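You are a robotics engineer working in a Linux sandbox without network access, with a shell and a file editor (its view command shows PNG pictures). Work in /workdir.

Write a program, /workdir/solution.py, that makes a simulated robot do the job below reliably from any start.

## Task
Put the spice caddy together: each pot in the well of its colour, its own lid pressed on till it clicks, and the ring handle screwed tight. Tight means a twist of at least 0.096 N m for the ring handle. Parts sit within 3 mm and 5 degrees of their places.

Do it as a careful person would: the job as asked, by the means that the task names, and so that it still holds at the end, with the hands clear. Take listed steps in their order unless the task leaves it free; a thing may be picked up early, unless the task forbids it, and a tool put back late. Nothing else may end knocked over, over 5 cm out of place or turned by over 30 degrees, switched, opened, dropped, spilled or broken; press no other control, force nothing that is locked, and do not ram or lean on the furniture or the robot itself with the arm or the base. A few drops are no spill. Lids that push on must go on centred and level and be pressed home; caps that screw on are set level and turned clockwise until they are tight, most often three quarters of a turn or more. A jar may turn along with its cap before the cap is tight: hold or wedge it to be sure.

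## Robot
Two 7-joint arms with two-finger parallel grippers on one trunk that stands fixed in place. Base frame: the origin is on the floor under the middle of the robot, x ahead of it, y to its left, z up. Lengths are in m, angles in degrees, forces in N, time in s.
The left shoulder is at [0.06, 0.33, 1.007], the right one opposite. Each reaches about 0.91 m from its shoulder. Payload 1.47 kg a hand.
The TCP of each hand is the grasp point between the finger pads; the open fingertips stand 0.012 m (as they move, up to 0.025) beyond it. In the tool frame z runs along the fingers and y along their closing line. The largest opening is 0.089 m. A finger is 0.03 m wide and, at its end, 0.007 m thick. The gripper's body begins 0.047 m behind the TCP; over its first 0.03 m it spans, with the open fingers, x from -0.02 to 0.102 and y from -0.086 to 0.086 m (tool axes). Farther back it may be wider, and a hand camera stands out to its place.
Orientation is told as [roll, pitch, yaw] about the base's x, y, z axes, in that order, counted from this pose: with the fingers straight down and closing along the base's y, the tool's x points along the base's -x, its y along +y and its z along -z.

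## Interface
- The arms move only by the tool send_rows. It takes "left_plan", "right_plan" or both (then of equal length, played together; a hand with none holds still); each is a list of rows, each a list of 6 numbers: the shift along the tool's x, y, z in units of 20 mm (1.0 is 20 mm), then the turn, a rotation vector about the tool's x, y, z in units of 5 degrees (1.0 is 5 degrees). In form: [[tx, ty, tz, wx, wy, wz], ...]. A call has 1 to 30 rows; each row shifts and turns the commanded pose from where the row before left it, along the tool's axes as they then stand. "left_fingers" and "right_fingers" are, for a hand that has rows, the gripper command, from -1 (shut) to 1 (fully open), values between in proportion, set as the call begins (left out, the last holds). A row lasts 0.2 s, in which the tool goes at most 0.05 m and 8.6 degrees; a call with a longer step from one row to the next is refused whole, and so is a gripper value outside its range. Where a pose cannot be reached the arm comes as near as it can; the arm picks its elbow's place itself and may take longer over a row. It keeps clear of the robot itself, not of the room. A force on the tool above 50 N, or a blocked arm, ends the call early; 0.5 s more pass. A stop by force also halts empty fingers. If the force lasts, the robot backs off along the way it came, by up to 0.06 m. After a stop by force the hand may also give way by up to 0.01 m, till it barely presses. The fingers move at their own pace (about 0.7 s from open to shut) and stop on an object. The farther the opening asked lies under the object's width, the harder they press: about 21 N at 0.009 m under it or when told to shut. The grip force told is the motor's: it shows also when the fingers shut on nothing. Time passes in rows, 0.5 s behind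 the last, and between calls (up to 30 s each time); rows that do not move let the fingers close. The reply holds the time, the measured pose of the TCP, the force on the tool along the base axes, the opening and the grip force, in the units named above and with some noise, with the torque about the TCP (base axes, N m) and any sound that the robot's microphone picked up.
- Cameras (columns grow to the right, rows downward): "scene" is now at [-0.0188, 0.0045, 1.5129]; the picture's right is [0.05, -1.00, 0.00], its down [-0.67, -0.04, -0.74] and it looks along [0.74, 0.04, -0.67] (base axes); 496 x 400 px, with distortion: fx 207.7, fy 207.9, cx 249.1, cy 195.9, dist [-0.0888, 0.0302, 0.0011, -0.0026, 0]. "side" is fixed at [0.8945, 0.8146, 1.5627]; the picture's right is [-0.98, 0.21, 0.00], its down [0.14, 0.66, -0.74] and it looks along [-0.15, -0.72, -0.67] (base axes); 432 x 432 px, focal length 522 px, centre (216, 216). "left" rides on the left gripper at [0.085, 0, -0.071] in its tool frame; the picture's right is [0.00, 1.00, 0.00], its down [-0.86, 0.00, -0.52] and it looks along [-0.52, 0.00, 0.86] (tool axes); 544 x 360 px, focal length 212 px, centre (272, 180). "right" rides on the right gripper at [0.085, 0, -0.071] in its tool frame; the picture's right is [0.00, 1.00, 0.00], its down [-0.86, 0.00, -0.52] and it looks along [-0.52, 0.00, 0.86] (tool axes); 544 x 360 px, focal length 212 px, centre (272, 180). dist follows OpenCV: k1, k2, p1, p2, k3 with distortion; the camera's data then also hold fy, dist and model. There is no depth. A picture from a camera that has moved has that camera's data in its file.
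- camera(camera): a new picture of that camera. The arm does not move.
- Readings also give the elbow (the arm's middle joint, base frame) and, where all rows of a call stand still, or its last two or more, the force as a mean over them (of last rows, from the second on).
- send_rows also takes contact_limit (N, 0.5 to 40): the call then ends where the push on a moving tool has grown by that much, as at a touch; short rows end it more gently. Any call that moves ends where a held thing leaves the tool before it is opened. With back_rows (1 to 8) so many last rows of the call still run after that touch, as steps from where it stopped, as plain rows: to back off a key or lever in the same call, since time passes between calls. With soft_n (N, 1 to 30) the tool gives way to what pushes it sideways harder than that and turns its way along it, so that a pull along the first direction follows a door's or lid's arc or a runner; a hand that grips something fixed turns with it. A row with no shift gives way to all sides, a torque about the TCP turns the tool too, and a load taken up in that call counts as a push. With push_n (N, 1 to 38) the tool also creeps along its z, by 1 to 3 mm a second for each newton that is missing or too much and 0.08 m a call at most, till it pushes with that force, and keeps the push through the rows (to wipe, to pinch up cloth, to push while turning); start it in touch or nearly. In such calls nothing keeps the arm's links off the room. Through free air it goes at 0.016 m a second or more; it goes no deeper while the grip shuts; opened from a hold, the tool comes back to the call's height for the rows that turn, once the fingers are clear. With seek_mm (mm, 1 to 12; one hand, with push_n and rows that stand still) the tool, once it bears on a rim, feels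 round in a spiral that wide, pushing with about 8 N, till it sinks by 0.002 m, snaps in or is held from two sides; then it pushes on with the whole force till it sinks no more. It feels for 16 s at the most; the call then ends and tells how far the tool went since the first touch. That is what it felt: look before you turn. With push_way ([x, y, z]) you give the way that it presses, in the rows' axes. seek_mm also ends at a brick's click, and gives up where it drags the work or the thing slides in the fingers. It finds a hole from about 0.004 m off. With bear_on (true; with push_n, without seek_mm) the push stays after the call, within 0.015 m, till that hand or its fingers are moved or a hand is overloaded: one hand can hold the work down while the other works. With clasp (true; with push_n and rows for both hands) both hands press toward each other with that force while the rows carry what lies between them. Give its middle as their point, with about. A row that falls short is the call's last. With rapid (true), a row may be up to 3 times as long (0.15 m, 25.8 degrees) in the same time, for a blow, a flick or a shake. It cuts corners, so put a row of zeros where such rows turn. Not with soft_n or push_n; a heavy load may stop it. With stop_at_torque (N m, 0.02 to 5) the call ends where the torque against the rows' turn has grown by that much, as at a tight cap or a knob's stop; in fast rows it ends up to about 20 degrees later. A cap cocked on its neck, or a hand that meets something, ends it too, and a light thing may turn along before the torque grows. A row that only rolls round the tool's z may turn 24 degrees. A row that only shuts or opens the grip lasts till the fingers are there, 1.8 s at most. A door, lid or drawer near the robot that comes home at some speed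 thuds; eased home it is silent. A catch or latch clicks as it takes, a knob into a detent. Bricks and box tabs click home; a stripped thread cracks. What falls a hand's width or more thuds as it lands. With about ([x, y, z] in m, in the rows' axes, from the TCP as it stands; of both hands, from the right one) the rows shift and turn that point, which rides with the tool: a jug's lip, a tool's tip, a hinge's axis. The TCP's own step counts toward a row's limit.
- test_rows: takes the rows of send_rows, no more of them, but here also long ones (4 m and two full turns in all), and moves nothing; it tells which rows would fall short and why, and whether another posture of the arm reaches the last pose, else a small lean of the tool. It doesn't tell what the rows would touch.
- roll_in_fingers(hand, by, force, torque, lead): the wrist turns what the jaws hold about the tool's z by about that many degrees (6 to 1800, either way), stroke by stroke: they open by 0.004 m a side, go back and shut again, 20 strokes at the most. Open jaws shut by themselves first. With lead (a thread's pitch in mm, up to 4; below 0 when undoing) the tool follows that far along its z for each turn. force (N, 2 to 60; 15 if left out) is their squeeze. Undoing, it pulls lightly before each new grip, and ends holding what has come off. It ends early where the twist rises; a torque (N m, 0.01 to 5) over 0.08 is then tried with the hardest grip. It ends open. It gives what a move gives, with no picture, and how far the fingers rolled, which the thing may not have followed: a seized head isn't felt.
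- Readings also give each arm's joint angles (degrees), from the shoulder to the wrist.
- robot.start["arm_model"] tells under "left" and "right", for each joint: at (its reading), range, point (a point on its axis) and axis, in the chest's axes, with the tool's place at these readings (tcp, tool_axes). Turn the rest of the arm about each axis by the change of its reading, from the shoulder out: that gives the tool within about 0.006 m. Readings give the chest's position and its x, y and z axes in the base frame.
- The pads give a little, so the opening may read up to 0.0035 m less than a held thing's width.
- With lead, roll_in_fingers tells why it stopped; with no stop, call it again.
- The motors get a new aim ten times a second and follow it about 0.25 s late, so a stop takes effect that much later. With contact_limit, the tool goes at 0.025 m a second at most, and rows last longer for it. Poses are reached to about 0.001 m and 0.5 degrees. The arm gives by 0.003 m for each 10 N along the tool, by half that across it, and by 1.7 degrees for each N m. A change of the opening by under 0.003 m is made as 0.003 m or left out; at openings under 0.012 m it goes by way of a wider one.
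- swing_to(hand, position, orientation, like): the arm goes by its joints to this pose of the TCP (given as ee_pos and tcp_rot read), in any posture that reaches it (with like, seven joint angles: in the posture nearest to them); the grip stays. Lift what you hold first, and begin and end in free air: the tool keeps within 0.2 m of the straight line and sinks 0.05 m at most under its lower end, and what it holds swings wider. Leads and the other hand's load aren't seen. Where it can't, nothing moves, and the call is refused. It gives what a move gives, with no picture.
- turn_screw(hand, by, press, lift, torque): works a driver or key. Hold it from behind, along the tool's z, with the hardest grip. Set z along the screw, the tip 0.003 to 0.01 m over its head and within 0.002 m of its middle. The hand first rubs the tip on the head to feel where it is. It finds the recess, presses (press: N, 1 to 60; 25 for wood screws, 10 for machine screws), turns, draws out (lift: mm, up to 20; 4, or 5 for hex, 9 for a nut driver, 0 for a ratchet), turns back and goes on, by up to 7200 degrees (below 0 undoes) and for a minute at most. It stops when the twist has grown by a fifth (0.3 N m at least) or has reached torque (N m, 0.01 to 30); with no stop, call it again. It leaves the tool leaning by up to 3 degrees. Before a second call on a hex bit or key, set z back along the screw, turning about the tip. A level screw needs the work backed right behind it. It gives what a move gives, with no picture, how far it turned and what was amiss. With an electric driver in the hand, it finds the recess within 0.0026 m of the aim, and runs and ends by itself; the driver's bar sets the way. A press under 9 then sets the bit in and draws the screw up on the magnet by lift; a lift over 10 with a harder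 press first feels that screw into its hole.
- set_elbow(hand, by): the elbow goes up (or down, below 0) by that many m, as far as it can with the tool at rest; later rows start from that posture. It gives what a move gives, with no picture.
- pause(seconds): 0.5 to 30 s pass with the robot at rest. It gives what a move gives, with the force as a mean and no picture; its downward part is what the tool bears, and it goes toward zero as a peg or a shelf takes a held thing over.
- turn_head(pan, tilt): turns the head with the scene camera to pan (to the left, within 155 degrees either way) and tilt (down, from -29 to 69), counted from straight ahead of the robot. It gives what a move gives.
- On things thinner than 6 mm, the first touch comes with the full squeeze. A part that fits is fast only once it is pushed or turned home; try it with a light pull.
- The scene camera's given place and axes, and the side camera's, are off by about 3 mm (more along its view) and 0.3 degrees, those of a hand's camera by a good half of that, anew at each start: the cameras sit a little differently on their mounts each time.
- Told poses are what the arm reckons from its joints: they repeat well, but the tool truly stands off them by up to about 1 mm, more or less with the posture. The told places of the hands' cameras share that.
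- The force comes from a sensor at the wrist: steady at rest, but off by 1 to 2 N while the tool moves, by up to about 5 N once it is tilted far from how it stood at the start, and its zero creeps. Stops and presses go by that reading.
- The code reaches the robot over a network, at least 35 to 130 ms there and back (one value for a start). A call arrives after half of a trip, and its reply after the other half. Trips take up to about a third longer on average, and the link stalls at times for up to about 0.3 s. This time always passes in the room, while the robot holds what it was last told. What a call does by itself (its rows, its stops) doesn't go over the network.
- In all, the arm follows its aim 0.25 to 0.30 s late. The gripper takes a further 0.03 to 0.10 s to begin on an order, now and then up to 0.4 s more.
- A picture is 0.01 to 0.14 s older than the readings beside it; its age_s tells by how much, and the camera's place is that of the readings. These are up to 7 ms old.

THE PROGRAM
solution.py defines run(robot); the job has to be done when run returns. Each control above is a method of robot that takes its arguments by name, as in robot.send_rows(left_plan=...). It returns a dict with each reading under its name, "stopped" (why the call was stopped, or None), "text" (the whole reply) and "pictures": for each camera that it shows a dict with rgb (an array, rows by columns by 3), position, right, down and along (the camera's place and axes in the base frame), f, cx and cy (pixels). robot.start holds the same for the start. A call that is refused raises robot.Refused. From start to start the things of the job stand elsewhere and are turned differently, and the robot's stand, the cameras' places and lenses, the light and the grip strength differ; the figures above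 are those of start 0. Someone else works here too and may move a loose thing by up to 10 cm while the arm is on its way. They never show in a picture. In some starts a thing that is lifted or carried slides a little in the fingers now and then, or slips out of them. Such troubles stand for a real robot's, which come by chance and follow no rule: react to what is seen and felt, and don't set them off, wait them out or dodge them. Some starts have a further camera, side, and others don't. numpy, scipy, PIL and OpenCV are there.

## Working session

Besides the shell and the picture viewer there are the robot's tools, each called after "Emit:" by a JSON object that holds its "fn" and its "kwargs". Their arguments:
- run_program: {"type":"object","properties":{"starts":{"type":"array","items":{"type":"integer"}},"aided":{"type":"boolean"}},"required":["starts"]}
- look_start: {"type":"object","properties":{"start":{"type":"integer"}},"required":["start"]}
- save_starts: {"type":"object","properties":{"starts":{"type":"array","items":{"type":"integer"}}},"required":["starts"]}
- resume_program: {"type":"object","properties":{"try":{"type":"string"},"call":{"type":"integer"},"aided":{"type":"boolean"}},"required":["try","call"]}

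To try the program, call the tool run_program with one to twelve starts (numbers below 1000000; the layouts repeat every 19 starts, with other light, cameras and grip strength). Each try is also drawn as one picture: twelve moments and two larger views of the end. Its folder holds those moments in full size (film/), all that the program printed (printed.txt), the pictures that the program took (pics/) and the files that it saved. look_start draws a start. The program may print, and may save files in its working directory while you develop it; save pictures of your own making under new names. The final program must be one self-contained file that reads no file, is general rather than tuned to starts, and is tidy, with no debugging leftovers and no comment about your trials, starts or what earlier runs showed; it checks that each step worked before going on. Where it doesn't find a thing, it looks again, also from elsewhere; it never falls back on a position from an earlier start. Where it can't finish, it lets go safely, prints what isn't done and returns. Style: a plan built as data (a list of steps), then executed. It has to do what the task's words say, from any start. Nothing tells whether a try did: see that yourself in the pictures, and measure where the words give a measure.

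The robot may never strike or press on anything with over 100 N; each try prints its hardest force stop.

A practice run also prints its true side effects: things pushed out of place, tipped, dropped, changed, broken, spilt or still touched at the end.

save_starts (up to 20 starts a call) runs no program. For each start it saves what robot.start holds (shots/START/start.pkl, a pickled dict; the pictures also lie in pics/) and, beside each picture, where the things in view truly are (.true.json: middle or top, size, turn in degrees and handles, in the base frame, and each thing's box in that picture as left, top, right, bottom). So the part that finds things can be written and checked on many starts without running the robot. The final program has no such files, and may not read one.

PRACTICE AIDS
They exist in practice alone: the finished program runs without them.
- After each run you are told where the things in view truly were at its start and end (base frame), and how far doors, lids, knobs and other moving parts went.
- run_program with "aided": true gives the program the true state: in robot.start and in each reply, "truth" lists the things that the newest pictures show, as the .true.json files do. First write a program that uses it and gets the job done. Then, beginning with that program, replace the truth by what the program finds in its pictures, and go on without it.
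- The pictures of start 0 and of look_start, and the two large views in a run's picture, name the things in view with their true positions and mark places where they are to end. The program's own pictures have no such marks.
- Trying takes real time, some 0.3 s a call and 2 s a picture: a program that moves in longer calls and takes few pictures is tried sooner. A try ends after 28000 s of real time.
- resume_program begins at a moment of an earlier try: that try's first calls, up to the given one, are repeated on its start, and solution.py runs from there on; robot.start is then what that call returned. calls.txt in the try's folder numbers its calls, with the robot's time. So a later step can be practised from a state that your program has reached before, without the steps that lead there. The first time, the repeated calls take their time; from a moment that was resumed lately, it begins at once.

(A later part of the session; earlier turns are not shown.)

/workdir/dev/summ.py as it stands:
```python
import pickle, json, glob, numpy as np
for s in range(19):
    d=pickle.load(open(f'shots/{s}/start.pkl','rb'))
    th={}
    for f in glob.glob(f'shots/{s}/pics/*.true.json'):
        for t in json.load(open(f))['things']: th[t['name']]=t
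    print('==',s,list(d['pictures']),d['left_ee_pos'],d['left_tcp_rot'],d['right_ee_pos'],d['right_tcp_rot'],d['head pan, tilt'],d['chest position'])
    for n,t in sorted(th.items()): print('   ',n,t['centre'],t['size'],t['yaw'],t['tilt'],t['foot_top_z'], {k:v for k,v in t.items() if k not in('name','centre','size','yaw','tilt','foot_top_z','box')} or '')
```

```bash
cd /workdir; cat dev/vw.py dev/show.py dev/lg; cat dev/e2.py dev/e3.py dev/e4.py; python3 dev/summ.py
```

```text
import sys; sys.path.insert(0,'dev')
from show import *
from lib1 import told, way, rot, UP
from scipy.ndimage import map_coordinates, gaussian_filter
from scipy.optimize import least_squares
np.set_printoptions(suppress=True,linewidth=200,precision=4)
def L(run,n):
    p=pickle.load(open(f'runs/{run}/{n}.pkl','rb'))
    p.setdefault('cam','left' if n.startswith(('pl_','pot_')) else 'right')
    return p
class V:
    def __init__(s,p,shift=(0,0,0)):
        s.pic=p; s.rgb=p['rgb'].astype(np.float32); h=p['cam']
        s.R=told(p['read'][h+'_tcp_rot']); s.t=np.array(p['read'][h+'_ee_pos']); s.open=p['read'][h+'_opening']
        s.A=np.array([p['right'],p['down'],p['along']]); s.p0=np.array(p['position']); s.p=s.p0+s.R@np.array(shift)
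    def proj(s,X):
        q=(X-s.p)@s.A.T
        return s.pic['f']*q[...,:2]/q[...,2:]+[s.pic['cx']-.5,s.pic['cy']-.5]
def fedges(yi,zt=.01058,ext=0):
    xf,xn,yo,yo2,zt2=-.01453,.01134,.00999,.01099,.01441+ext; zt+=ext
    E=[]
    for s in (-1,1):
        for a,b,n in [((-.012,yi,zt),(.011,yi,zt),10),((xf,yi,zt-.028),(xf,yi,zt-.004),10),((xn,yi+.003,zt2),(xn,yi+.006,zt2),4),((xn,yi+yo,zt-.002),(xn,yi+yo,zt-.012),8),((xn,yi+yo2,zt-.017),(xn,yi+yo2,zt-.027),8)]:
            a=np.array(a)*[1,s,1];b=np.array(b)*[1,s,1]
            for t in np.linspace(0,1,n): E.append((a+(b-a)*t,(b-a)/np.linalg.norm(b-a),[0,s*(yi+.003),zt-.015]))
    return [np.array(x) for x in zip(*E)]
def calib(p):
    v=V(p); X,T,I=fedges(v.open/2); W=lambda X: v.t+X@v.R.T
    Lm=np.log(gaussian_filter(v.rgb.mean(2),.6)+20); x=np.zeros(4)
    def pr(x,X): v.p=v.p0+v.R@x[:3]*1e-3; return v.proj(W(X))
    for k in (10,6,3,3):
        u=pr(x,X); t=pr(x,X+T*1e-4)-u; n=np.c_[t[:,1],-t[:,0]]; n/=np.linalg.norm(n,axis=1)[:,None]; n*=np.sign(((u-pr(x,I))*n).sum(1))[:,None]
        s=np.arange(-k,k+.01,.25); q=u[:,None]+n[:,None]*s[None,:,None]
        d=gaussian_filter(np.gradient(map_coordinates(Lm,[q[...,1],q[...,0]],order=1),axis=1),(0,2))
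        m=u+n*s[d.argmax(1)][:,None]
        r=least_squares(lambda x:np.r_[((pr(x,X)-m)*n).sum(1)+x[3],x[3]*.5],x,loss='soft_l1',f_scale=.3); x=r.x
    return x[:3]*1e-3,np.median(abs(r.fun))
def rect(v,o,e1,e2,r1,r2,k=10):
    a=np.arange(r1[0]*k,r1[1]*k)/k; b=np.arange(r2[1]*k,r2[0]*k,-1)/k
    X=o+(a[None,:,None]*e1+b[:,None,None]*e2)*1e-3; u=v.proj(X).astype(np.float32)
    im=cv2.remap(v.pic['rgb'][:,:,::-1],u[...,0],u[...,1],cv2.INTER_CUBIC)
    for x in range(int(np.ceil(r1[0]/5))*5,r1[1],5):
        for y in range(int(np.ceil(r2[0]/5))*5,r2[1],5): cv2.circle(im,(int((x-r1[0])*k),int((r2[1]-y)*k)),2 if x%10==0 and y%10==0 else 1,(255,0,255) if x and y else (0,0,255),-1)
    return im
import pickle, sys, cv2, numpy as np
def crop(p, box=None, k=2):
    im = p['rgb'][:, :, ::-1]
    if box: im = im[box[1]:box[3], box[0]:box[2]]
    return cv2.resize(im, None, fx=k, fy=k, interpolation=cv2.INTER_CUBIC)
def grid(ims, n):
    h = max(i.shape[0] for i in ims); w = max(i.shape[1] for i in ims)
    ims = [cv2.copyMakeBorder(i, 0, h - i.shape[0], 0, w - i.shape[1], 0) for i in ims]
    while len(ims) % n: ims.append(np.zeros_like(ims[0]))
    return np.vstack([np.hstack(ims[i:i + n]) for i in range(0, len(ims), n)])
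if __name__ == '__main__':
    d = sys.argv[1]; k = float(sys.argv[2]); n = int(sys.argv[3]); box = eval(sys.argv[4])
    ims = []
    for nm in sys.argv[5:]:
        im = crop(pickle.load(open(f'{d}/{nm}.pkl', 'rb')), box, k)
        cv2.putText(im, nm, (5, 20), 0, 0.6, (0, 255, 255), 2); ims.append(im)
    cv2.imwrite('dev/m.png', grid(ims, n))
#!/bin/bash
sed -E "s/j=\[[^]]*\]//; s/go (left|right) \[[^]]*\]//; s/'push_way': \[[^]]*\],?//; s/the force on the tool changed by as much as was asked.*got/contact/; s/'size': \[[^]]*\], //g" $1 | cut -c1-${2:-260}
def run(robot):
    b = Bot(robot)
    b.snap('left', 'l_start'); b.snap('right', 'r_start')
    b.go('left', [0.45, 0.40, 1.05], frame(0, 31))
    b.go('right', [0.45, -0.40, 1.05], frame(0, 31))
    b.over('right', np.array([.66, -.2, .75]), .33); b.snap('right', 'r_over')
    for c in ('white', 'red', 'green', 'blue'):
        b.over('right', b.T(c + ' pot lid') * [1, 1, 0] + [0, 0, .757], .18); b.snap('right', 'lid_' + c)
    b.over('right', b.T('ring handle'), .18); b.snap('right', 'han')
    b.go('right', [0.45, -0.40, 1.05], frame(0, 31))
    b.over('left', np.array([.68, .18, .75]), .33); b.snap('left', 'l_over')
    for c in ('white', 'red', 'green', 'blue'):
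        b.over('left', b.T(c + ' spice pot') + [0, 0, .02], .16); b.snap('left', 'pot_' + c)
    b.over('left', b.T('caddy plate'), .2); b.snap('left', 'pl_a')
    b.over('left', b.T('caddy plate'), .2, 31, 50); b.snap('left', 'pl_b')
    b.over('left', b.T('caddy plate'), .2, 10); b.snap('left', 'pl_c')
    b.go('left', [0.6, 0.30, 0.95], frame(0, 31))
    for d in ([.001, 0, 0], [.001, 0, 0], [0, .001, 0], [0, .001, 0], [0, 0, .001], [0, 0, 0], [-.002, -.002, -.001]): b.by('left', d)
    for w in (.075, .06, .05, .035, .02, .012, 0):
        b.grip('left', w); b.snap('left', f'op_{int(w*1e3)}')
WELL = dict(blue=45, white=135, red=225, green=315)
def tcp_for(point, R, w, back=.003):
    fwd = R[:, 0] * [1, 1, 0]; fwd /= np.linalg.norm(fwd)
    return point - fwd * back - R @ [-.015, 0, tip(w)]
def flat(p, z): return np.array([p[0], p[1], z])
def run(robot):
    b = Bot(robot)
    b.home('left'); b.home('right')
    b.snap('left', 'l_start'); b.snap('right', 'r_start')
    pl = b.T('caddy plate'); yaw = b.truth['caddy plate']['yaw']
    wells = {c: flat(pl, .754) + .05 * way(yaw + a) for c, a in WELL.items()}
    h = 'left'
    for c in ('blue', 'white', 'green', 'red'):
        print('--- pot', c)
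        p = flat(b.T(c + ' spice pot'), .75); R = frame(bearing(p - b.sh[h]), 31)
        g = tcp_for(p + [0, 0, .015], R, .05)
        b.go(h, g + [0, 0, .07], R, fingers=.55); b.snap(h, f'pre_pot_{c}')
        b.go(h, g, R, step=.02); b.grip(h, 0)
        b.by(h, [0, 0, .065], step=.02); b.snap(h, f'held_pot_{c}')
        Q = frame(bearing(wells[c] - b.sh[h]), 31); t = tcp_for(wells[c] + [0, 0, .015], Q, .05)
        b.go(h, t + [0, 0, .06], Q); b.snap(h, f'over_pot_{c}')
        b.go(h, t + [0, 0, .012], Q); b.snap(h, f'near_pot_{c}')
        b.go(h, t + [0, 0, -.004], Q, step=.002, contact_limit=4)
        print('depth', (b.pose(h)[0] - t) * 1e3)
        b.grip(h, .06); b.by(h, [0, 0, .07]); b.snap(h, f'done_pot_{c}'); print(b.truth[c + ' spice pot'], wells[c])
    b.go(h, [.5, .36, 1.05], frame(0, 31))
    h = 'right'
    for c in ('blue', 'white', 'green', 'red'):
        print('--- lid', c)
        p = flat(b.T(c + ' pot lid'), .75); R = frame(bearing(p - b.sh[h]), 31)
        g = tcp_for(p + [0, 0, .0205], R, .016)
        b.go(h, g + [0, 0, .07], R, fingers=0); b.snap(h, f'pre_lid_{c}')
        b.go(h, g, R, step=.02); b.grip(h, 0)
        b.by(h, [0, 0, .09], step=.02); b.snap(h, f'held_lid_{c}')
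        Q = frame(bearing(wells[c] - b.sh[h]), 31); t = tcp_for(flat(b.T(c + ' spice pot'), .754 + .0345 + .0205), Q, .016)
        b.go(h, t + [0, 0, .05], Q); b.snap(h, f'over_lid_{c}')
        b.go(h, t + [0, 0, .012], Q); b.snap(h, f'near_lid_{c}')
        b.go(h, t + [0, 0, -.004], Q, step=.002, contact_limit=3)
        print('depth', (b.pose(h)[0] - t) * 1e3)
        for i in range(8):
            b.by(h, [0, 0, -.0012], still=2); print('depth', (b.pose(h)[0] - t) * 1e3)
            if b.last[h + '_wrist_force'][2] > 28: break
        b.snap(h, f'pressed_lid_{c}')
        b.go(h, t + [0, 0, .001], Q)
        b.grip(h, .04); b.by(h, [0, 0, .07]); b.snap(h, f'done_lid_{c}'); print(b.truth[c + ' pot lid'], b.truth[c + ' spice pot'])
    b.go(h, [.5, -.36, 1.05], frame(0, 31))
def run(robot):
    b = Bot(robot)
    b.snap('scene', 'sc')
    h = 'right'
    for c, fs in (('blue', (8, 12, 16, 20, 25)), ('white', (6,)), ('green', (9,)), ('red', ())):
        print('--- lid', c)
        p = flat(b.T(c + ' pot lid'), .75); R = frame(bearing(p - b.sh[h]), 31)
        g = tcp_for(p + [0, 0, .0205], R, .016)
        b.go(h, g + [0, 0, .07], R, fingers=0); b.sync(h)
        b.go(h, g, R, step=.02); b.grip(h, 0)
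        b.by(h, [0, 0, .09], step=.02)
        w = b.T(c + ' spice pot')
        Q = frame(bearing(w - b.sh[h]), 31); t = tcp_for(flat(w, .754 + .0345 + .0205), Q, .016)
        b.path(h, [(t + [0, 0, .05], Q), (t + [0, 0, .012], Q)])
        b.go(h, t + [0, 0, -.004], Q, step=.002, contact_limit=3)
        print('depth', (b.pose(h)[0] - t) * 1e3)
        for f in fs:
            b.by(h, [0, 0, 0], still=8, push_n=f, push_way=down(Q)); print('depth', (b.pose(h)[0] - t) * 1e3)
        if fs: b.by(h, [0, 0, .0008 * fs[-1]], still=3)
        b.grip(h, .04)
        b.by(h, [0, 0, .05]); b.sync(h); b.snap(h, f'done_lid_{c}'); print(b.truth[c + ' pot lid'])
        b.go(h, t, Q); b.grip(h, 0); b.by(h, [0, 0, .004], still=3); b.snap(h, 'x'); print('PULL', b.truth[c + ' pot lid']['centre'], b.truth[c + ' spice pot']['centre'])
        b.by(h, [0, 0, -.004]); b.grip(h, .04); b.by(h, [0, 0, .06]); b.sync(h)
    b.go(h, [.5, -.36, 1.05], frame(0, 31))
== 0 ['scene', 'right', 'left', 'side'] [0.4659, 0.2056, 0.9937] [0.2, -0.2, -0.1] [0.4589, -0.658, 1.07] [-0.1, 0.0, 0.1] [3.1, 42.3] [-0.0001, 0.0001, 1.0072]
    blue pot lid [0.758, -0.253, 0.769] [0.052, 0.052, 0.038] 139.0 0 [0.75, 0.788] 
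    blue spice pot [0.564, 0.148, 0.77] [0.051, 0.051, 0.04] -72.0 0 [0.75, 0.79] 
    caddy plate [0.71, 0.064, 0.758] [0.168, 0.168, 0.017] -83.0 0 [0.75, 0.767] 
    green pot lid [0.636, -0.256, 0.769] [0.052, 0.052, 0.038] 168.0 0 [0.75, 0.788] 
    green spice pot [0.793, 0.309, 0.77] [0.051, 0.051, 0.04] -62.0 0 [0.75, 0.79] 
    red pot lid [0.641, -0.127, 0.769] [0.052, 0.052, 0.038] -167.0 0 [0.75, 0.788] 
    red spice pot [0.576, 0.288, 0.77] [0.051, 0.051, 0.04] -85.0 0 [0.75, 0.79] 
    ring handle [0.776, -0.117, 0.757] [0.039, 0.023, 0.104] -13.0 95 [0.741, 0.773] 
    white pot lid [0.554, -0.18, 0.769] [0.052, 0.052, 0.038] -80.0 0 [0.75, 0.788] 
    white spice pot [0.738, 0.212, 0.77] [0.051, 0.051, 0.04] -97.0 0 [0.75, 0.79] 
== 1 ['scene', 'right', 'left', 'side'] [0.4358, 0.1551, 1.0331] [0.0, 0.0, 0.0] [0.574, -0.3352, 0.993] [0.1, -0.1, -0.1] [-2.8, 48.3] [0.0001, 0.0, 1.007]
    blue pot lid [0.64, -0.298, 0.769] [0.052, 0.052, 0.038] -98.0 0 [0.75, 0.788] 
    blue spice pot [0.584, 0.078, 0.77] [0.051, 0.051, 0.04] -102.0 0 [0.75, 0.79] 
    caddy plate [0.68, -0.059, 0.758] [0.168, 0.168, 0.017] -89.0 0 [0.75, 0.767] 
    green pot lid [0.768, -0.347, 0.769] [0.052, 0.052, 0.038] 118.0 0 [0.75, 0.788] 
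    green spice pot [0.786, 0.222, 0.77] [0.051, 0.051, 0.04] -67.0 0 [0.75, 0.79] 
    plain brass plate [0.75, -0.51, 0.76] [0.21, 0.2, 0.021] 0.0 0 [0.75, 0.771] 
    red pot lid [0.577, -0.208, 0.769] [0.052, 0.052, 0.038] -78.0 0 [0.75, 0.788] 
    red spice pot [0.606, 0.225, 0.77] [0.051, 0.051, 0.04] -68.0 0 [0.75, 0.79] 
    ring handle [0.743, -0.228, 0.757] [0.039, 0.023, 0.104] -139.0 95 [0.741, 0.773] 
    white pot lid [0.558, -0.323, 0.769] [0.052, 0.052, 0.038] 89.0 0 [0.75, 0.788] 
    white spice pot [0.67, 0.126, 0.77] [0.051, 0.051, 0.04] -73.0 0 [0.75, 0.79] 
== 2 ['scene', 'right', 'left', 'side'] [0.437, 0.1527, 1.0083] [0.0, 0.0, 0.0] [0.3492, -0.6069, 1.0102] [0.1, 0.0, 0.0] [-3.5, 39.6] [0.0, -0.0, 1.0069]
    blue pot lid [0.669, -0.265, 0.769] [0.052, 0.052, 0.038] 64.0 0 [0.75, 0.788] 
    blue spice pot [0.556, 0.143, 0.77] [0.051, 0.051, 0.04] -82.0 0 [0.75, 0.79] 
    caddy plate [0.699, -0.016, 0.758] [0.168, 0.168, 0.017] -103.0 0 [0.75, 0.767] 
    green pot lid [0.566, -0.206, 0.769] [0.052, 0.052, 0.038] 52.0 0 [0.75, 0.788] 
    green spice pot [0.695, 0.243, 0.77] [0.051, 0.051, 0.04] -103.0 0 [0.75, 0.79] 
    red pot lid [0.678, -0.168, 0.769] [0.052, 0.052, 0.038] 141.0 0 [0.75, 0.788] 
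    red spice pot [0.607, 0.26, 0.77] [0.051, 0.051, 0.04] -65.0 0 [0.75, 0.79] 
    ring handle [0.783, -0.199, 0.757] [0.039, 0.023, 0.104] -15.0 95 [0.741, 0.773] 
    white pot lid [0.571, -0.293, 0.769] [0.052, 0.052, 0.038] 96.0 0 [0.75, 0.788] 
    white spice pot [0.631, 0.166, 0.77] [0.051, 0.051, 0.04] -102.0 0 [0.75, 0.79] 
== 3 ['scene', 'right', 'left', 'side'] [0.4181, 0.1983, 1.0249] [0.0, 0.1, 0.0] [0.4312, -0.1685, 1.0079] [0.0, 0.0, 0.1] [4.5, 47.4] [0.0, 0.0001, 1.0069]
    blue pot lid [0.759, -0.241, 0.769] [0.052, 0.052, 0.038] 111.0 0 [0.75, 0.788] 
    blue spice pot [0.566, 0.089, 0.77] [0.051, 0.051, 0.04] -60.0 0 [0.75, 0.79] 
    caddy plate [0.707, 0.072, 0.758] [0.168, 0.168, 0.017] -90.0 0 [0.75, 0.767] 
    green pot lid [0.57, -0.134, 0.769] [0.052, 0.052, 0.038] -67.0 0 [0.75, 0.788] 
    green spice pot [0.783, 0.273, 0.77] [0.051, 0.051, 0.04] -71.0 0 [0.75, 0.79] 
    red pot lid [0.661, -0.113, 0.769] [0.052, 0.052, 0.038] 138.0 0 [0.75, 0.788] 
    red spice pot [0.56, 0.287, 0.77] [0.051, 0.051, 0.04] -76.0 0 [0.75, 0.79] 
    ring handle [0.769, -0.13, 0.757] [0.039, 0.023, 0.104] -167.0 95 [0.741, 0.773] 
    white pot lid [0.623, -0.247, 0.769] [0.052, 0.052, 0.038] 152.0 0 [0.75, 0.788] 
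    white spice pot [0.678, 0.206, 0.77] [0.051, 0.051, 0.04] -108.0 0 [0.75, 0.79] 
== 4 ['scene', 'right', 'left', 'side'] [0.4277, 0.177, 1.0246] [0.0, 0.0, 0.0] [0.5665, -0.2532, 0.9864] [0.0, 0.0, 0.0] [-4.0, 40.8] [-0.0002, 0.0, 1.007]
    blue pot lid [0.621, -0.247, 0.769] [0.052, 0.052, 0.038] 43.0 0 [0.75, 0.788] 
    blue spice pot [0.555, 0.136, 0.77] [0.051, 0.051, 0.04] -108.0 0 [0.75, 0.79] 
    caddy plate [0.706, 0.059, 0.758] [0.168, 0.168, 0.017] -101.0 0 [0.75, 0.767] 
    green pot lid [0.541, -0.21, 0.769] [0.052, 0.052, 0.038] 92.0 0 [0.75, 0.788] 
    green spice pot [0.823, 0.274, 0.77] [0.051, 0.051, 0.04] -86.0 0 [0.75, 0.79] 
    plain brass plate [0.75, -0.41, 0.76] [0.21, 0.2, 0.021] 0.0 0 [0.75, 0.771] 
    red pot lid [0.632, -0.133, 0.769] [0.052, 0.052, 0.038] -127.0 0 [0.75, 0.788] 
    red spice pot [0.553, 0.301, 0.77] [0.051, 0.051, 0.04] -76.0 0 [0.75, 0.79] 
    ring handle [0.75, -0.147, 0.757] [0.039, 0.023, 0.104] 54.0 95 [0.741, 0.773] 
    white pot lid [0.705, -0.258, 0.769] [0.052, 0.052, 0.038] 84.0 0 [0.75, 0.788] 
    white spice pot [0.744, 0.231, 0.77] [0.051, 0.051, 0.04] -85.0 0 [0.75, 0.79] 
== 5 ['scene', 'right', 'left', 'side'] [0.4696, 0.2556, 0.9854] [0.0, -0.1, 0.0] [0.4329, -0.163, 1.0499] [0.0, -0.1, 0.1] [-6.2, 43.2] [0.0, 0.0001, 1.0071]
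    blue pot lid [0.745, -0.236, 0.769] [0.052, 0.052, 0.038] -24.0 0 [0.75, 0.788] 
    blue spice pot [0.561, 0.181, 0.77] [0.051, 0.051, 0.04] -87.0 0 [0.75, 0.79] 
    caddy plate [0.715, 0.031, 0.758] [0.168, 0.168, 0.017] -100.0 0 [0.75, 0.767] 
    green pot lid [0.661, -0.107, 0.769] [0.052, 0.052, 0.038] 1.0 0 [0.75, 0.788] 
    green spice pot [0.738, 0.308, 0.77] [0.051, 0.051, 0.04] -105.0 0 [0.75, 0.79] 
    red pot lid [0.736, -0.156, 0.769] [0.052, 0.052, 0.038] -95.0 0 [0.75, 0.788] 
    red spice pot [0.611, 0.296, 0.77] [0.051, 0.051, 0.04] -84.0 0 [0.75, 0.79] 
    ring handle [0.533, -0.255, 0.757] [0.039, 0.023, 0.104] -180.0 95 [0.741, 0.773] 
    white pot lid [0.642, -0.253, 0.769] [0.052, 0.052, 0.038] 72.0 0 [0.75, 0.788] 
    white spice pot [0.671, 0.211, 0.77] [0.051, 0.051, 0.04] -62.0 0 [0.75, 0.79] 
== 6 ['scene', 'right', 'left', 'side'] [0.4197, 0.1949, 1.0465] [0.0, 0.1, 0.0] [0.4232, -0.1887, 1.0067] [-0.1, -0.1, 0.0] [4.5, 39.4] [0.0001, 0.0, 1.0068]
    blue pot lid [0.758, -0.207, 0.769] [0.052, 0.052, 0.038] 123.0 0 [0.75, 0.788] 
    blue spice pot [0.605, 0.204, 0.77] [0.051, 0.051, 0.04] -90.0 0 [0.75, 0.79] 
    caddy plate [0.673, 0.04, 0.758] [0.168, 0.168, 0.017] -107.0 0 [0.75, 0.767] 
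    green pot lid [0.564, -0.157, 0.769] [0.052, 0.052, 0.038] -94.0 0 [0.75, 0.788] 
    green spice pot [0.775, 0.268, 0.77] [0.051, 0.051, 0.04] -113.0 0 [0.75, 0.79] 
    red pot lid [0.661, -0.146, 0.769] [0.052, 0.052, 0.038] -145.0 0 [0.75, 0.788] 
    red spice pot [0.626, 0.273, 0.77] [0.051, 0.051, 0.04] -95.0 0 [0.75, 0.79] 
    ring handle [0.698, -0.248, 0.757] [0.039, 0.023, 0.104] 92.0 95 [0.741, 0.773] 
    white pot lid [0.568, -0.269, 0.769] [0.052, 0.052, 0.038] 177.0 0 [0.75, 0.788] 
    white spice pot [0.709, 0.193, 0.77] [0.051, 0.051, 0.04] -87.0 0 [0.75, 0.79] 
== 7 ['scene', 'right', 'left', 'side'] [0.4136, 0.2082, 1.064] [0.1, 0.1, 0.1] [0.4563, -0.6607, 1.0558] [0.0, 0.0, 0.0] [-6.6, 55.4] [-0.0001, -0.0003, 1.007]
    blue pot lid [0.787, -0.256, 0.769] [0.052, 0.052, 0.038] -114.0 0 [0.75, 0.788] 
    blue spice pot [0.61, 0.208, 0.77] [0.051, 0.051, 0.04] -60.0 0 [0.75, 0.79] 
    caddy plate [0.668, 0.045, 0.758] [0.168, 0.168, 0.017] -102.0 0 [0.75, 0.767] 
    green pot lid [0.569, -0.125, 0.769] [0.052, 0.052, 0.038] -99.0 0 [0.75, 0.788] 
    green spice pot [0.765, 0.298, 0.77] [0.051, 0.051, 0.04] -78.0 0 [0.75, 0.79] 
    red pot lid [0.66, -0.11, 0.769] [0.052, 0.052, 0.038] 177.0 0 [0.75, 0.788] 
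    red spice pot [0.631, 0.299, 0.77] [0.051, 0.051, 0.04] -91.0 0 [0.75, 0.79] 
    ring handle [0.773, -0.126, 0.757] [0.039, 0.023, 0.104] -111.0 95 [0.741, 0.773] 
    white pot lid [0.652, -0.235, 0.769] [0.052, 0.052, 0.038] 174.0 0 [0.75, 0.788] 
    white spice pot [0.755, 0.212, 0.77] [0.051, 0.051, 0.04] -89.0 0 [0.75, 0.79] 
== 8 ['scene', 'right', 'left', 'side'] [0.4225, 0.1901, 1.0834] [-0.1, 0.0, 0.0] [0.4315, -0.1675, 1.0655] [0.0, -0.1, 0.0] [-0.4, 47.4] [0.0, -0.0001, 1.007]
    blue pot lid [0.644, -0.254, 0.769] [0.052, 0.052, 0.038] -18.0 0 [0.75, 0.788] 
    blue spice pot [0.589, 0.253, 0.77] [0.051, 0.051, 0.04] -98.0 0 [0.75, 0.79] 
    caddy plate [0.688, 0.057, 0.758] [0.168, 0.168, 0.017] -94.0 0 [0.75, 0.767] 
    green pot lid [0.747, -0.251, 0.769] [0.052, 0.052, 0.038] -104.0 0 [0.75, 0.788] 
    green spice pot [0.814, 0.311, 0.77] [0.051, 0.051, 0.04] -118.0 0 [0.75, 0.79] 
    red pot lid [0.557, -0.117, 0.769] [0.052, 0.052, 0.038] 170.0 0 [0.75, 0.788] 
    red spice pot [0.613, 0.33, 0.77] [0.051, 0.051, 0.04] -73.0 0 [0.75, 0.79] 
    ring handle [0.74, -0.132, 0.757] [0.039, 0.023, 0.104] -157.0 95 [0.741, 0.773] 
    white pot lid [0.56, -0.249, 0.769] [0.052, 0.052, 0.038] 49.0 0 [0.75, 0.788] 
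    white spice pot [0.7, 0.2, 0.77] [0.051, 0.051, 0.04] -89.0 0 [0.75, 0.79] 
== 9 ['scene', 'right', 'left', 'side'] [0.4412, 0.1397, 0.9886] [-0.1, 0.0, 0.0] [0.3298, -0.6259, 1.0313] [0.0, 0.0, -0.1] [-4.4, 48.0] [0.0001, 0.0001, 1.0069]
    blue pot lid [0.727, -0.228, 0.769] [0.052, 0.052, 0.038] 42.0 0 [0.75, 0.788] 
    blue spice pot [0.572, 0.132, 0.77] [0.051, 0.051, 0.04] -82.0 0 [0.75, 0.79] 
    caddy plate [0.718, -0.065, 0.758] [0.168, 0.168, 0.017] -89.0 0 [0.75, 0.767] 
    green pot lid [0.537, -0.212, 0.769] [0.052, 0.052, 0.038] -55.0 0 [0.75, 0.788] 
    green spice pot [0.754, 0.178, 0.77] [0.051, 0.051, 0.04] -106.0 0 [0.75, 0.79] 
    red pot lid [0.645, -0.256, 0.769] [0.052, 0.052, 0.038] -98.0 0 [0.75, 0.788] 
    red spice pot [0.622, 0.216, 0.77] [0.051, 0.051, 0.04] -68.0 0 [0.75, 0.79] 
    ring handle [0.748, -0.333, 0.757] [0.039, 0.023, 0.104] -151.0 95 [0.741, 0.773] 
    white pot lid [0.568, -0.34, 0.769] [0.052, 0.052, 0.038] 125.0 0 [0.75, 0.788] 
    white spice pot [0.823, 0.079, 0.77] [0.051, 0.051, 0.04] -80.0 0 [0.75, 0.79] 
== 10 ['scene', 'right', 'left', 'side'] [0.334, 0.6215, 1.0196] [0.0, 0.0, -0.1] [0.4293, -0.1728, 1.0596] [0.0, -0.1, 0.0] [2.9, 49.0] [-0.0, 0.0, 1.0071]
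    blue pot lid [0.635, -0.24, 0.769] [0.052, 0.052, 0.038] 74.0 0 [0.75, 0.788] 
    blue spice pot [0.59, 0.104, 0.77] [0.051, 0.051, 0.04] -83.0 0 [0.75, 0.79] 
    caddy plate [0.756, 0.058, 0.758] [0.168, 0.168, 0.017] -81.0 0 [0.75, 0.767] 
    green pot lid [0.723, -0.196, 0.769] [0.052, 0.052, 0.038] -6.0 0 [0.75, 0.788] 
    green spice pot [0.65, 0.307, 0.77] [0.051, 0.051, 0.04] -88.0 0 [0.75, 0.79] 
    red pot lid [0.619, -0.107, 0.769] [0.052, 0.052, 0.038] -107.0 0 [0.75, 0.788] 
    red spice pot [0.569, 0.288, 0.77] [0.051, 0.051, 0.04] -112.0 0 [0.75, 0.79] 
    ring handle [0.743, -0.092, 0.757] [0.039, 0.023, 0.104] 170.0 95 [0.741, 0.773] 
    water jug [0.65, 0.7, 0.855] [0.175, 0.119, 0.21] -160.0 0 [0.75, 0.96] {'handles': [[0.574, 0.672, 0.884]]}
    white pot lid [0.542, -0.261, 0.769] [0.052, 0.052, 0.038] -86.0 0 [0.75, 0.788] 
    white spice pot [0.734, 0.204, 0.77] [0.051, 0.051, 0.04] -66.0 0 [0.75, 0.79] 
== 11 ['scene', 'right', 'left', 'side'] [0.3311, 0.6241, 1.0165] [-0.1, 0.1, 0.0] [0.4633, -0.6522, 0.9981] [0.0, 0.0, 0.0] [9.2, 50.7] [0.0001, -0.0001, 1.0068]
    blue pot lid [0.708, -0.108, 0.769] [0.052, 0.052, 0.038] 179.0 0 [0.75, 0.788] 
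    blue spice pot [0.609, 0.172, 0.77] [0.051, 0.051, 0.04] -91.0 0 [0.75, 0.79] 
    caddy plate [0.723, 0.041, 0.758] [0.168, 0.168, 0.017] -88.0 0 [0.75, 0.767] 
    green pot lid [0.571, -0.162, 0.769] [0.052, 0.052, 0.038] -53.0 0 [0.75, 0.788] 
    green spice pot [0.696, 0.326, 0.77] [0.051, 0.051, 0.04] -59.0 0 [0.75, 0.79] 
    plain brass plate [0.75, -0.41, 0.76] [0.21, 0.2, 0.021] 0.0 0 [0.75, 0.771] 
    red pot lid [0.673, -0.203, 0.769] [0.052, 0.052, 0.038] -25.0 0 [0.75, 0.788] 
    red spice pot [0.606, 0.338, 0.77] [0.051, 0.051, 0.04] -88.0 0 [0.75, 0.79] 
    ring handle [0.786, -0.212, 0.757] [0.039, 0.023, 0.104] 105.0 95 [0.741, 0.773] 
    water jug [0.65, 0.7, 0.855] [0.175, 0.119, 0.21] -160.0 0 [0.75, 0.96] {'handles': [[0.574, 0.672, 0.884]]}
    white pot lid [0.595, -0.268, 0.769] [0.052, 0.052, 0.038] -177.0 0 [0.75, 0.788] 
    white spice pot [0.725, 0.229, 0.77] [0.051, 0.051, 0.04] -123.0 0 [0.75, 0.79] 
== 12 ['scene', 'right', 'left', 'side'] [0.4671, 0.6472, 0.9838] [0.0, 0.0, 0.0] [0.4075, -0.22, 1.0763] [-0.1, 0.1, -0.1] [-8.2, 43.5] [-0.0001, 0.0, 1.007]
    blue pot lid [0.746, -0.336, 0.769] [0.052, 0.052, 0.038] -97.0 0 [0.75, 0.788] 
    blue spice pot [0.583, 0.148, 0.77] [0.051, 0.051, 0.04] -88.0 0 [0.75, 0.79] 
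    caddy plate [0.683, -0.072, 0.758] [0.168, 0.168, 0.017] -65.0 0 [0.75, 0.767] 
    green pot lid [0.63, -0.332, 0.769] [0.052, 0.052, 0.038] 57.0 0 [0.75, 0.788] 
    green spice pot [0.715, 0.216, 0.77] [0.051, 0.051, 0.04] -89.0 0 [0.75, 0.79] 
    red pot lid [0.779, -0.25, 0.769] [0.052, 0.052, 0.038] 103.0 0 [0.75, 0.788] 
    red spice pot [0.6, 0.225, 0.77] [0.051, 0.051, 0.04] -88.0 0 [0.75, 0.79] 
    ring handle [0.656, -0.194, 0.762] [0.039, 0.023, 0.104] 154.0 89 [0.75, 0.775] 
    water jug [0.65, 0.6, 0.855] [0.175, 0.119, 0.21] -160.0 0 [0.75, 0.96] {'handles': [[0.574, 0.572, 0.884]]}
    white pot lid [0.545, -0.355, 0.769] [0.052, 0.052, 0.038] -174.0 0 [0.75, 0.788] 
    white spice pot [0.703, 0.131, 0.77] [0.051, 0.051, 0.04] -115.0 0 [0.75, 0.79] 
== 13 ['scene', 'right', 'left', 'side'] [0.4211, 0.1922, 1.046] [0.0, 0.0, 0.0] [0.4319, -0.1662, 1.0735] [0.0, -0.1, 0.0] [6.0, 48.5] [0.0001, 0.0, 1.007]
    blue pot lid [0.68, -0.124, 0.769] [0.052, 0.052, 0.038] 138.0 0 [0.75, 0.788] 
    blue spice pot [0.603, 0.196, 0.77] [0.051, 0.051, 0.04] -98.0 0 [0.75, 0.79] 
    caddy plate [0.666, 0.055, 0.758] [0.168, 0.168, 0.017] -99.0 0 [0.75, 0.767] 
    green pot lid [0.544, -0.256, 0.769] [0.052, 0.052, 0.038] -13.0 0 [0.75, 0.788] 
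    green spice pot [0.807, 0.224, 0.77] [0.051, 0.051, 0.04] -50.0 0 [0.75, 0.79] 
    red pot lid [0.583, -0.144, 0.769] [0.052, 0.052, 0.038] 5.0 0 [0.75, 0.788] 
    red spice pot [0.584, 0.289, 0.77] [0.051, 0.051, 0.04] -57.0 0 [0.75, 0.79] 
    ring handle [0.781, -0.137, 0.757] [0.039, 0.023, 0.104] 139.0 95 [0.741, 0.773] 
    white pot lid [0.661, -0.241, 0.769] [0.052, 0.052, 0.038] -41.0 0 [0.75, 0.788] 
    white spice pot [0.701, 0.231, 0.77] [0.051, 0.051, 0.04] -79.0 0 [0.75, 0.79] 
== 14 ['scene', 'right', 'left', 'side'] [0.4297, 0.257, 1.0276] [0.0, 0.0, 0.0] [0.3759, -0.112, 1.089] [0.0, 0.0, 0.0] [11.7, 48.9] [0.0002, -0.0, 1.0069]
    blue pot lid [0.666, -0.136, 0.769] [0.052, 0.052, 0.038] -160.0 0 [0.75, 0.788] 
    blue spice pot [0.571, 0.298, 0.77] [0.051, 0.051, 0.04] -63.0 0 [0.75, 0.79] 
    caddy plate [0.726, 0.154, 0.758] [0.168, 0.168, 0.017] -76.0 0 [0.75, 0.767] 
    green pot lid [0.617, -0.014, 0.769] [0.052, 0.052, 0.038] -97.0 0 [0.75, 0.788] 
    green spice pot [0.733, 0.413, 0.77] [0.051, 0.051, 0.04] -63.0 0 [0.75, 0.79] 
    red pot lid [0.796, -0.068, 0.769] [0.052, 0.052, 0.038] -83.0 0 [0.75, 0.788] 
    red spice pot [0.576, 0.406, 0.77] [0.051, 0.051, 0.04] -61.0 0 [0.75, 0.79] 
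    ring handle [0.553, -0.065, 0.757] [0.039, 0.023, 0.104] 100.0 95 [0.741, 0.773] 
    white pot lid [0.706, -0.015, 0.769] [0.052, 0.052, 0.038] -76.0 0 [0.75, 0.788] 
    white spice pot [0.693, 0.311, 0.77] [0.051, 0.051, 0.04] -64.0 0 [0.75, 0.79] 
== 15 ['scene', 'right', 'left', 'side'] [0.4359, 0.1543, 1.0085] [0.0, 0.0, 0.0] [0.4483, -0.2845, 1.0002] [0.0, 0.0, 0.0] [-10.9, 38.5] [0.0001, 0.0002, 1.007]
    blue pot lid [0.667, -0.337, 0.769] [0.052, 0.052, 0.038] -107.0 0 [0.75, 0.788] 
    blue spice pot [0.592, 0.108, 0.77] [0.051, 0.051, 0.04] -105.0 0 [0.75, 0.79] 
    caddy plate [0.685, -0.048, 0.758] [0.168, 0.168, 0.017] -80.0 0 [0.75, 0.767] 
    green pot lid [0.786, -0.305, 0.769] [0.052, 0.052, 0.038] -80.0 0 [0.75, 0.788] 
    green spice pot [0.74, 0.237, 0.77] [0.051, 0.051, 0.04] -123.0 0 [0.75, 0.79] 
    plain brass plate [0.75, -0.51, 0.76] [0.21, 0.2, 0.021] 0.0 0 [0.75, 0.771] 
    red pot lid [0.576, -0.251, 0.769] [0.052, 0.052, 0.038] 54.0 0 [0.75, 0.788] 
    red spice pot [0.573, 0.2, 0.77] [0.051, 0.051, 0.04] -83.0 0 [0.75, 0.79] 
    ring handle [0.743, -0.211, 0.757] [0.039, 0.023, 0.104] 73.0 95 [0.741, 0.773] 
    white pot lid [0.568, -0.356, 0.769] [0.052, 0.052, 0.038] -161.0 0 [0.75, 0.788] 
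    white spice pot [0.764, 0.14, 0.77] [0.051, 0.051, 0.04] -87.0 0 [0.75, 0.79] 
== 16 ['scene', 'right', 'left', 'side'] [0.3249, 0.6303, 1.0364] [0.0, 0.0, 0.0] [0.364, -0.1448, 1.081] [0.0, 0.1, 0.1] [12.9, 42.9] [-0.0001, -0.0001, 1.0071]
    blue pot lid [0.64, -0.153, 0.769] [0.052, 0.052, 0.038] 144.0 0 [0.75, 0.788] 
    blue spice pot [0.696, 0.328, 0.77] [0.051, 0.051, 0.04] -96.0 0 [0.75, 0.79] 
    caddy plate [0.703, 0.088, 0.758] [0.168, 0.168, 0.017] -76.0 0 [0.75, 0.767] 
    green pot lid [0.539, -0.061, 0.769] [0.052, 0.052, 0.038] 72.0 0 [0.75, 0.788] 
    green spice pot [0.823, 0.253, 0.77] [0.051, 0.051, 0.04] -82.0 0 [0.75, 0.79] 
    red pot lid [0.733, -0.093, 0.769] [0.052, 0.052, 0.038] -93.0 0 [0.75, 0.788] 
    red spice pot [0.571, 0.337, 0.77] [0.051, 0.051, 0.04] -94.0 0 [0.75, 0.79] 
    ring handle [0.745, -0.19, 0.757] [0.039, 0.023, 0.104] 146.0 95 [0.741, 0.773] 
    water jug [0.65, 0.75, 0.855] [0.175, 0.119, 0.21] -160.0 0 [0.75, 0.96] {'handles': [[0.574, 0.722, 0.884]]}
    white pot lid [0.551, -0.163, 0.769] [0.052, 0.052, 0.038] -126.0 0 [0.75, 0.788] 
    white spice pot [0.725, 0.245, 0.77] [0.051, 0.051, 0.04] -65.0 0 [0.75, 0.79] 
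== 17 ['scene', 'right', 'left', 'side'] [0.4865, 0.417, 0.995] [0.0, 0.0, 0.0] [0.4453, -0.1243, 1.0458] [-0.1, 0.0, 0.0] [14.0, 49.1] [0.0002, 0.0001, 1.0071]
    blue pot lid [0.646, -0.156, 0.769] [0.052, 0.052, 0.038] 40.0 0 [0.75, 0.788] 
    blue spice pot [0.618, 0.309, 0.77] [0.051, 0.051, 0.04] -95.0 0 [0.75, 0.79] 
    caddy plate [0.676, 0.168, 0.758] [0.168, 0.168, 0.017] -91.0 0 [0.75, 0.767] 
    green pot lid [0.573, -0.016, 0.769] [0.052, 0.052, 0.038] -176.0 0 [0.75, 0.788] 
    green spice pot [0.682, 0.41, 0.77] [0.051, 0.051, 0.04] -66.0 0 [0.75, 0.79] 
    red pot lid [0.645, -0.017, 0.769] [0.052, 0.052, 0.038] 89.0 0 [0.75, 0.788] 
    red spice pot [0.575, 0.386, 0.77] [0.051, 0.051, 0.04] -64.0 0 [0.75, 0.79] 
    ring handle [0.783, -0.034, 0.757] [0.039, 0.023, 0.104] 162.0 95 [0.741, 0.773] 
    white pot lid [0.552, -0.104, 0.769] [0.052, 0.052, 0.038] -4.0 0 [0.75, 0.788] 
    white spice pot [0.693, 0.316, 0.77] [0.051, 0.051, 0.04] -96.0 0 [0.75, 0.79] 
== 18 ['scene', 'right', 'left', 'side'] [0.4144, 0.207, 1.0728] [0.0, 0.1, 0.0] [0.4344, -0.1601, 1.0706] [0.0, -0.1, 0.0] [4.4, 47.5] [0.0, -0.0, 1.0071]
    blue pot lid [0.716, -0.196, 0.769] [0.052, 0.052, 0.038] 138.0 0 [0.75, 0.788] 
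    blue spice pot [0.589, 0.251, 0.77] [0.051, 0.051, 0.04] -108.0 0 [0.75, 0.79] 
    caddy plate [0.711, 0.081, 0.758] [0.168, 0.168, 0.017] -79.0 0 [0.75, 0.767] 
    green pot lid [0.592, -0.103, 0.769] [0.052, 0.052, 0.038] 88.0 0 [0.75, 0.788] 
    green spice pot [0.708, 0.373, 0.77] [0.051, 0.051, 0.04] -106.0 0 [0.75, 0.79] 
    red pot lid [0.684, -0.109, 0.769] [0.052, 0.052, 0.038] -98.0 0 [0.75, 0.788] 
    red spice pot [0.591, 0.342, 0.77] [0.051, 0.051, 0.04] -111.0 0 [0.75, 0.79] 
    ring handle [0.8, -0.095, 0.757] [0.039, 0.023, 0.104] -134.0 95 [0.741, 0.773] 
    white pot lid [0.563, -0.193, 0.769] [0.052, 0.052, 0.038] 115.0 0 [0.75, 0.788] 
    white spice pot [0.768, 0.29, 0.77] [0.051, 0.051, 0.04] -81.0 0 [0.75, 0.79] 
```

View /workdir/start0/pics/000_side.png

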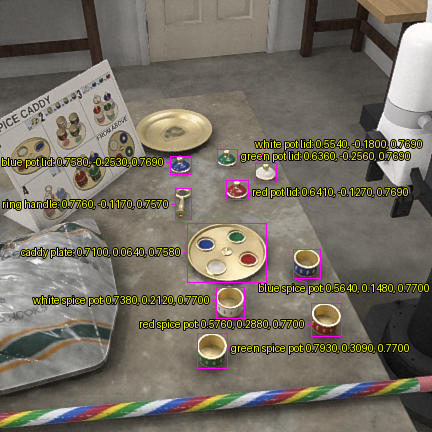

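```bash
cd /workdir; ls runs/002_start0 runs/004_start0 runs/005_start3; tail -5 runs/005_start3/calls.txt; python3 dev/show.py runs/004_start0 1.5 2 None han r_over pl_a l_over
```

```text
runs/002_start0:
calls.txt
film
film.png
han_a.pkl
han_b.pkl
han_c.pkl
han_d.pkl
lid_a.pkl
lid_b.pkl
lid_c.pkl
pics
pl_a.pkl
pl_b.pkl
pl_c.pkl
pl_d.pkl
pot_a.pkl
pot_b.pkl
pot_c.pkl
pot_d.pkl
printed.txt
r_over.pkl
solution.py

runs/004_start0:
calls.txt
film
film.png
han.pkl
l_over.pkl
l_start.pkl
lid_blue.pkl
lid_green.pkl
lid_red.pkl
lid_white.pkl
op_0.pkl
op_12.pkl
op_20.pkl
op_35.pkl
op_50.pkl
op_60.pkl
op_75.pkl
pics
pl_a.pkl
pl_b.pkl
pl_c.pkl
pot_blue.pkl
pot_green.pkl
pot_red.pkl
pot_white.pkl
printed.txt
r_over.pkl
r_start.pkl
solution.py

runs/005_start3:
calls.txt
done_lid_blue.pkl
done_lid_green.pkl
done_lid_red.pkl
done_lid_white.pkl
done_pot_blue.pkl
done_pot_green.pkl
done_pot_red.pkl
done_pot_white.pkl
film
film.png
held_lid_blue.pkl
held_lid_green.pkl
held_lid_red.pkl
held_lid_white.pkl
held_pot_blue.pkl
held_pot_green.pkl
held_pot_red.pkl
held_pot_white.pkl
l_start.pkl
log.txt
near_lid_blue.pkl
near_lid_green.pkl
near_lid_red.pkl
near_lid_white.pkl
near_pot_blue.pkl
near_pot_green.pkl
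near_pot_red.pkl
near_pot_white.pkl
over_lid_blue.pkl
over_lid_green.pkl
over_lid_red.pkl
over_lid_white.pkl
over_pot_blue.pkl
over_pot_green.pkl
over_pot_red.pkl
over_pot_white.pkl
pics
pre_lid_blue.pkl
pre_lid_green.pkl
pre_lid_red.pkl
pre_lid_white.pkl
pre_pot_blue.pkl
pre_pot_green.pkl
pre_pot_red.pkl
pre_pot_white.pkl
pressed_lid_blue.pkl
pressed_lid_green.pkl
pressed_lid_red.pkl
pressed_lid_white.pkl
printed.txt
r_start.pkl
solution.py
156 170.6 s send_rows
157 172.6 s send_rows
158 174.3 s send_rows
159 174.4 s camera
160 178.1 s send_rows
```

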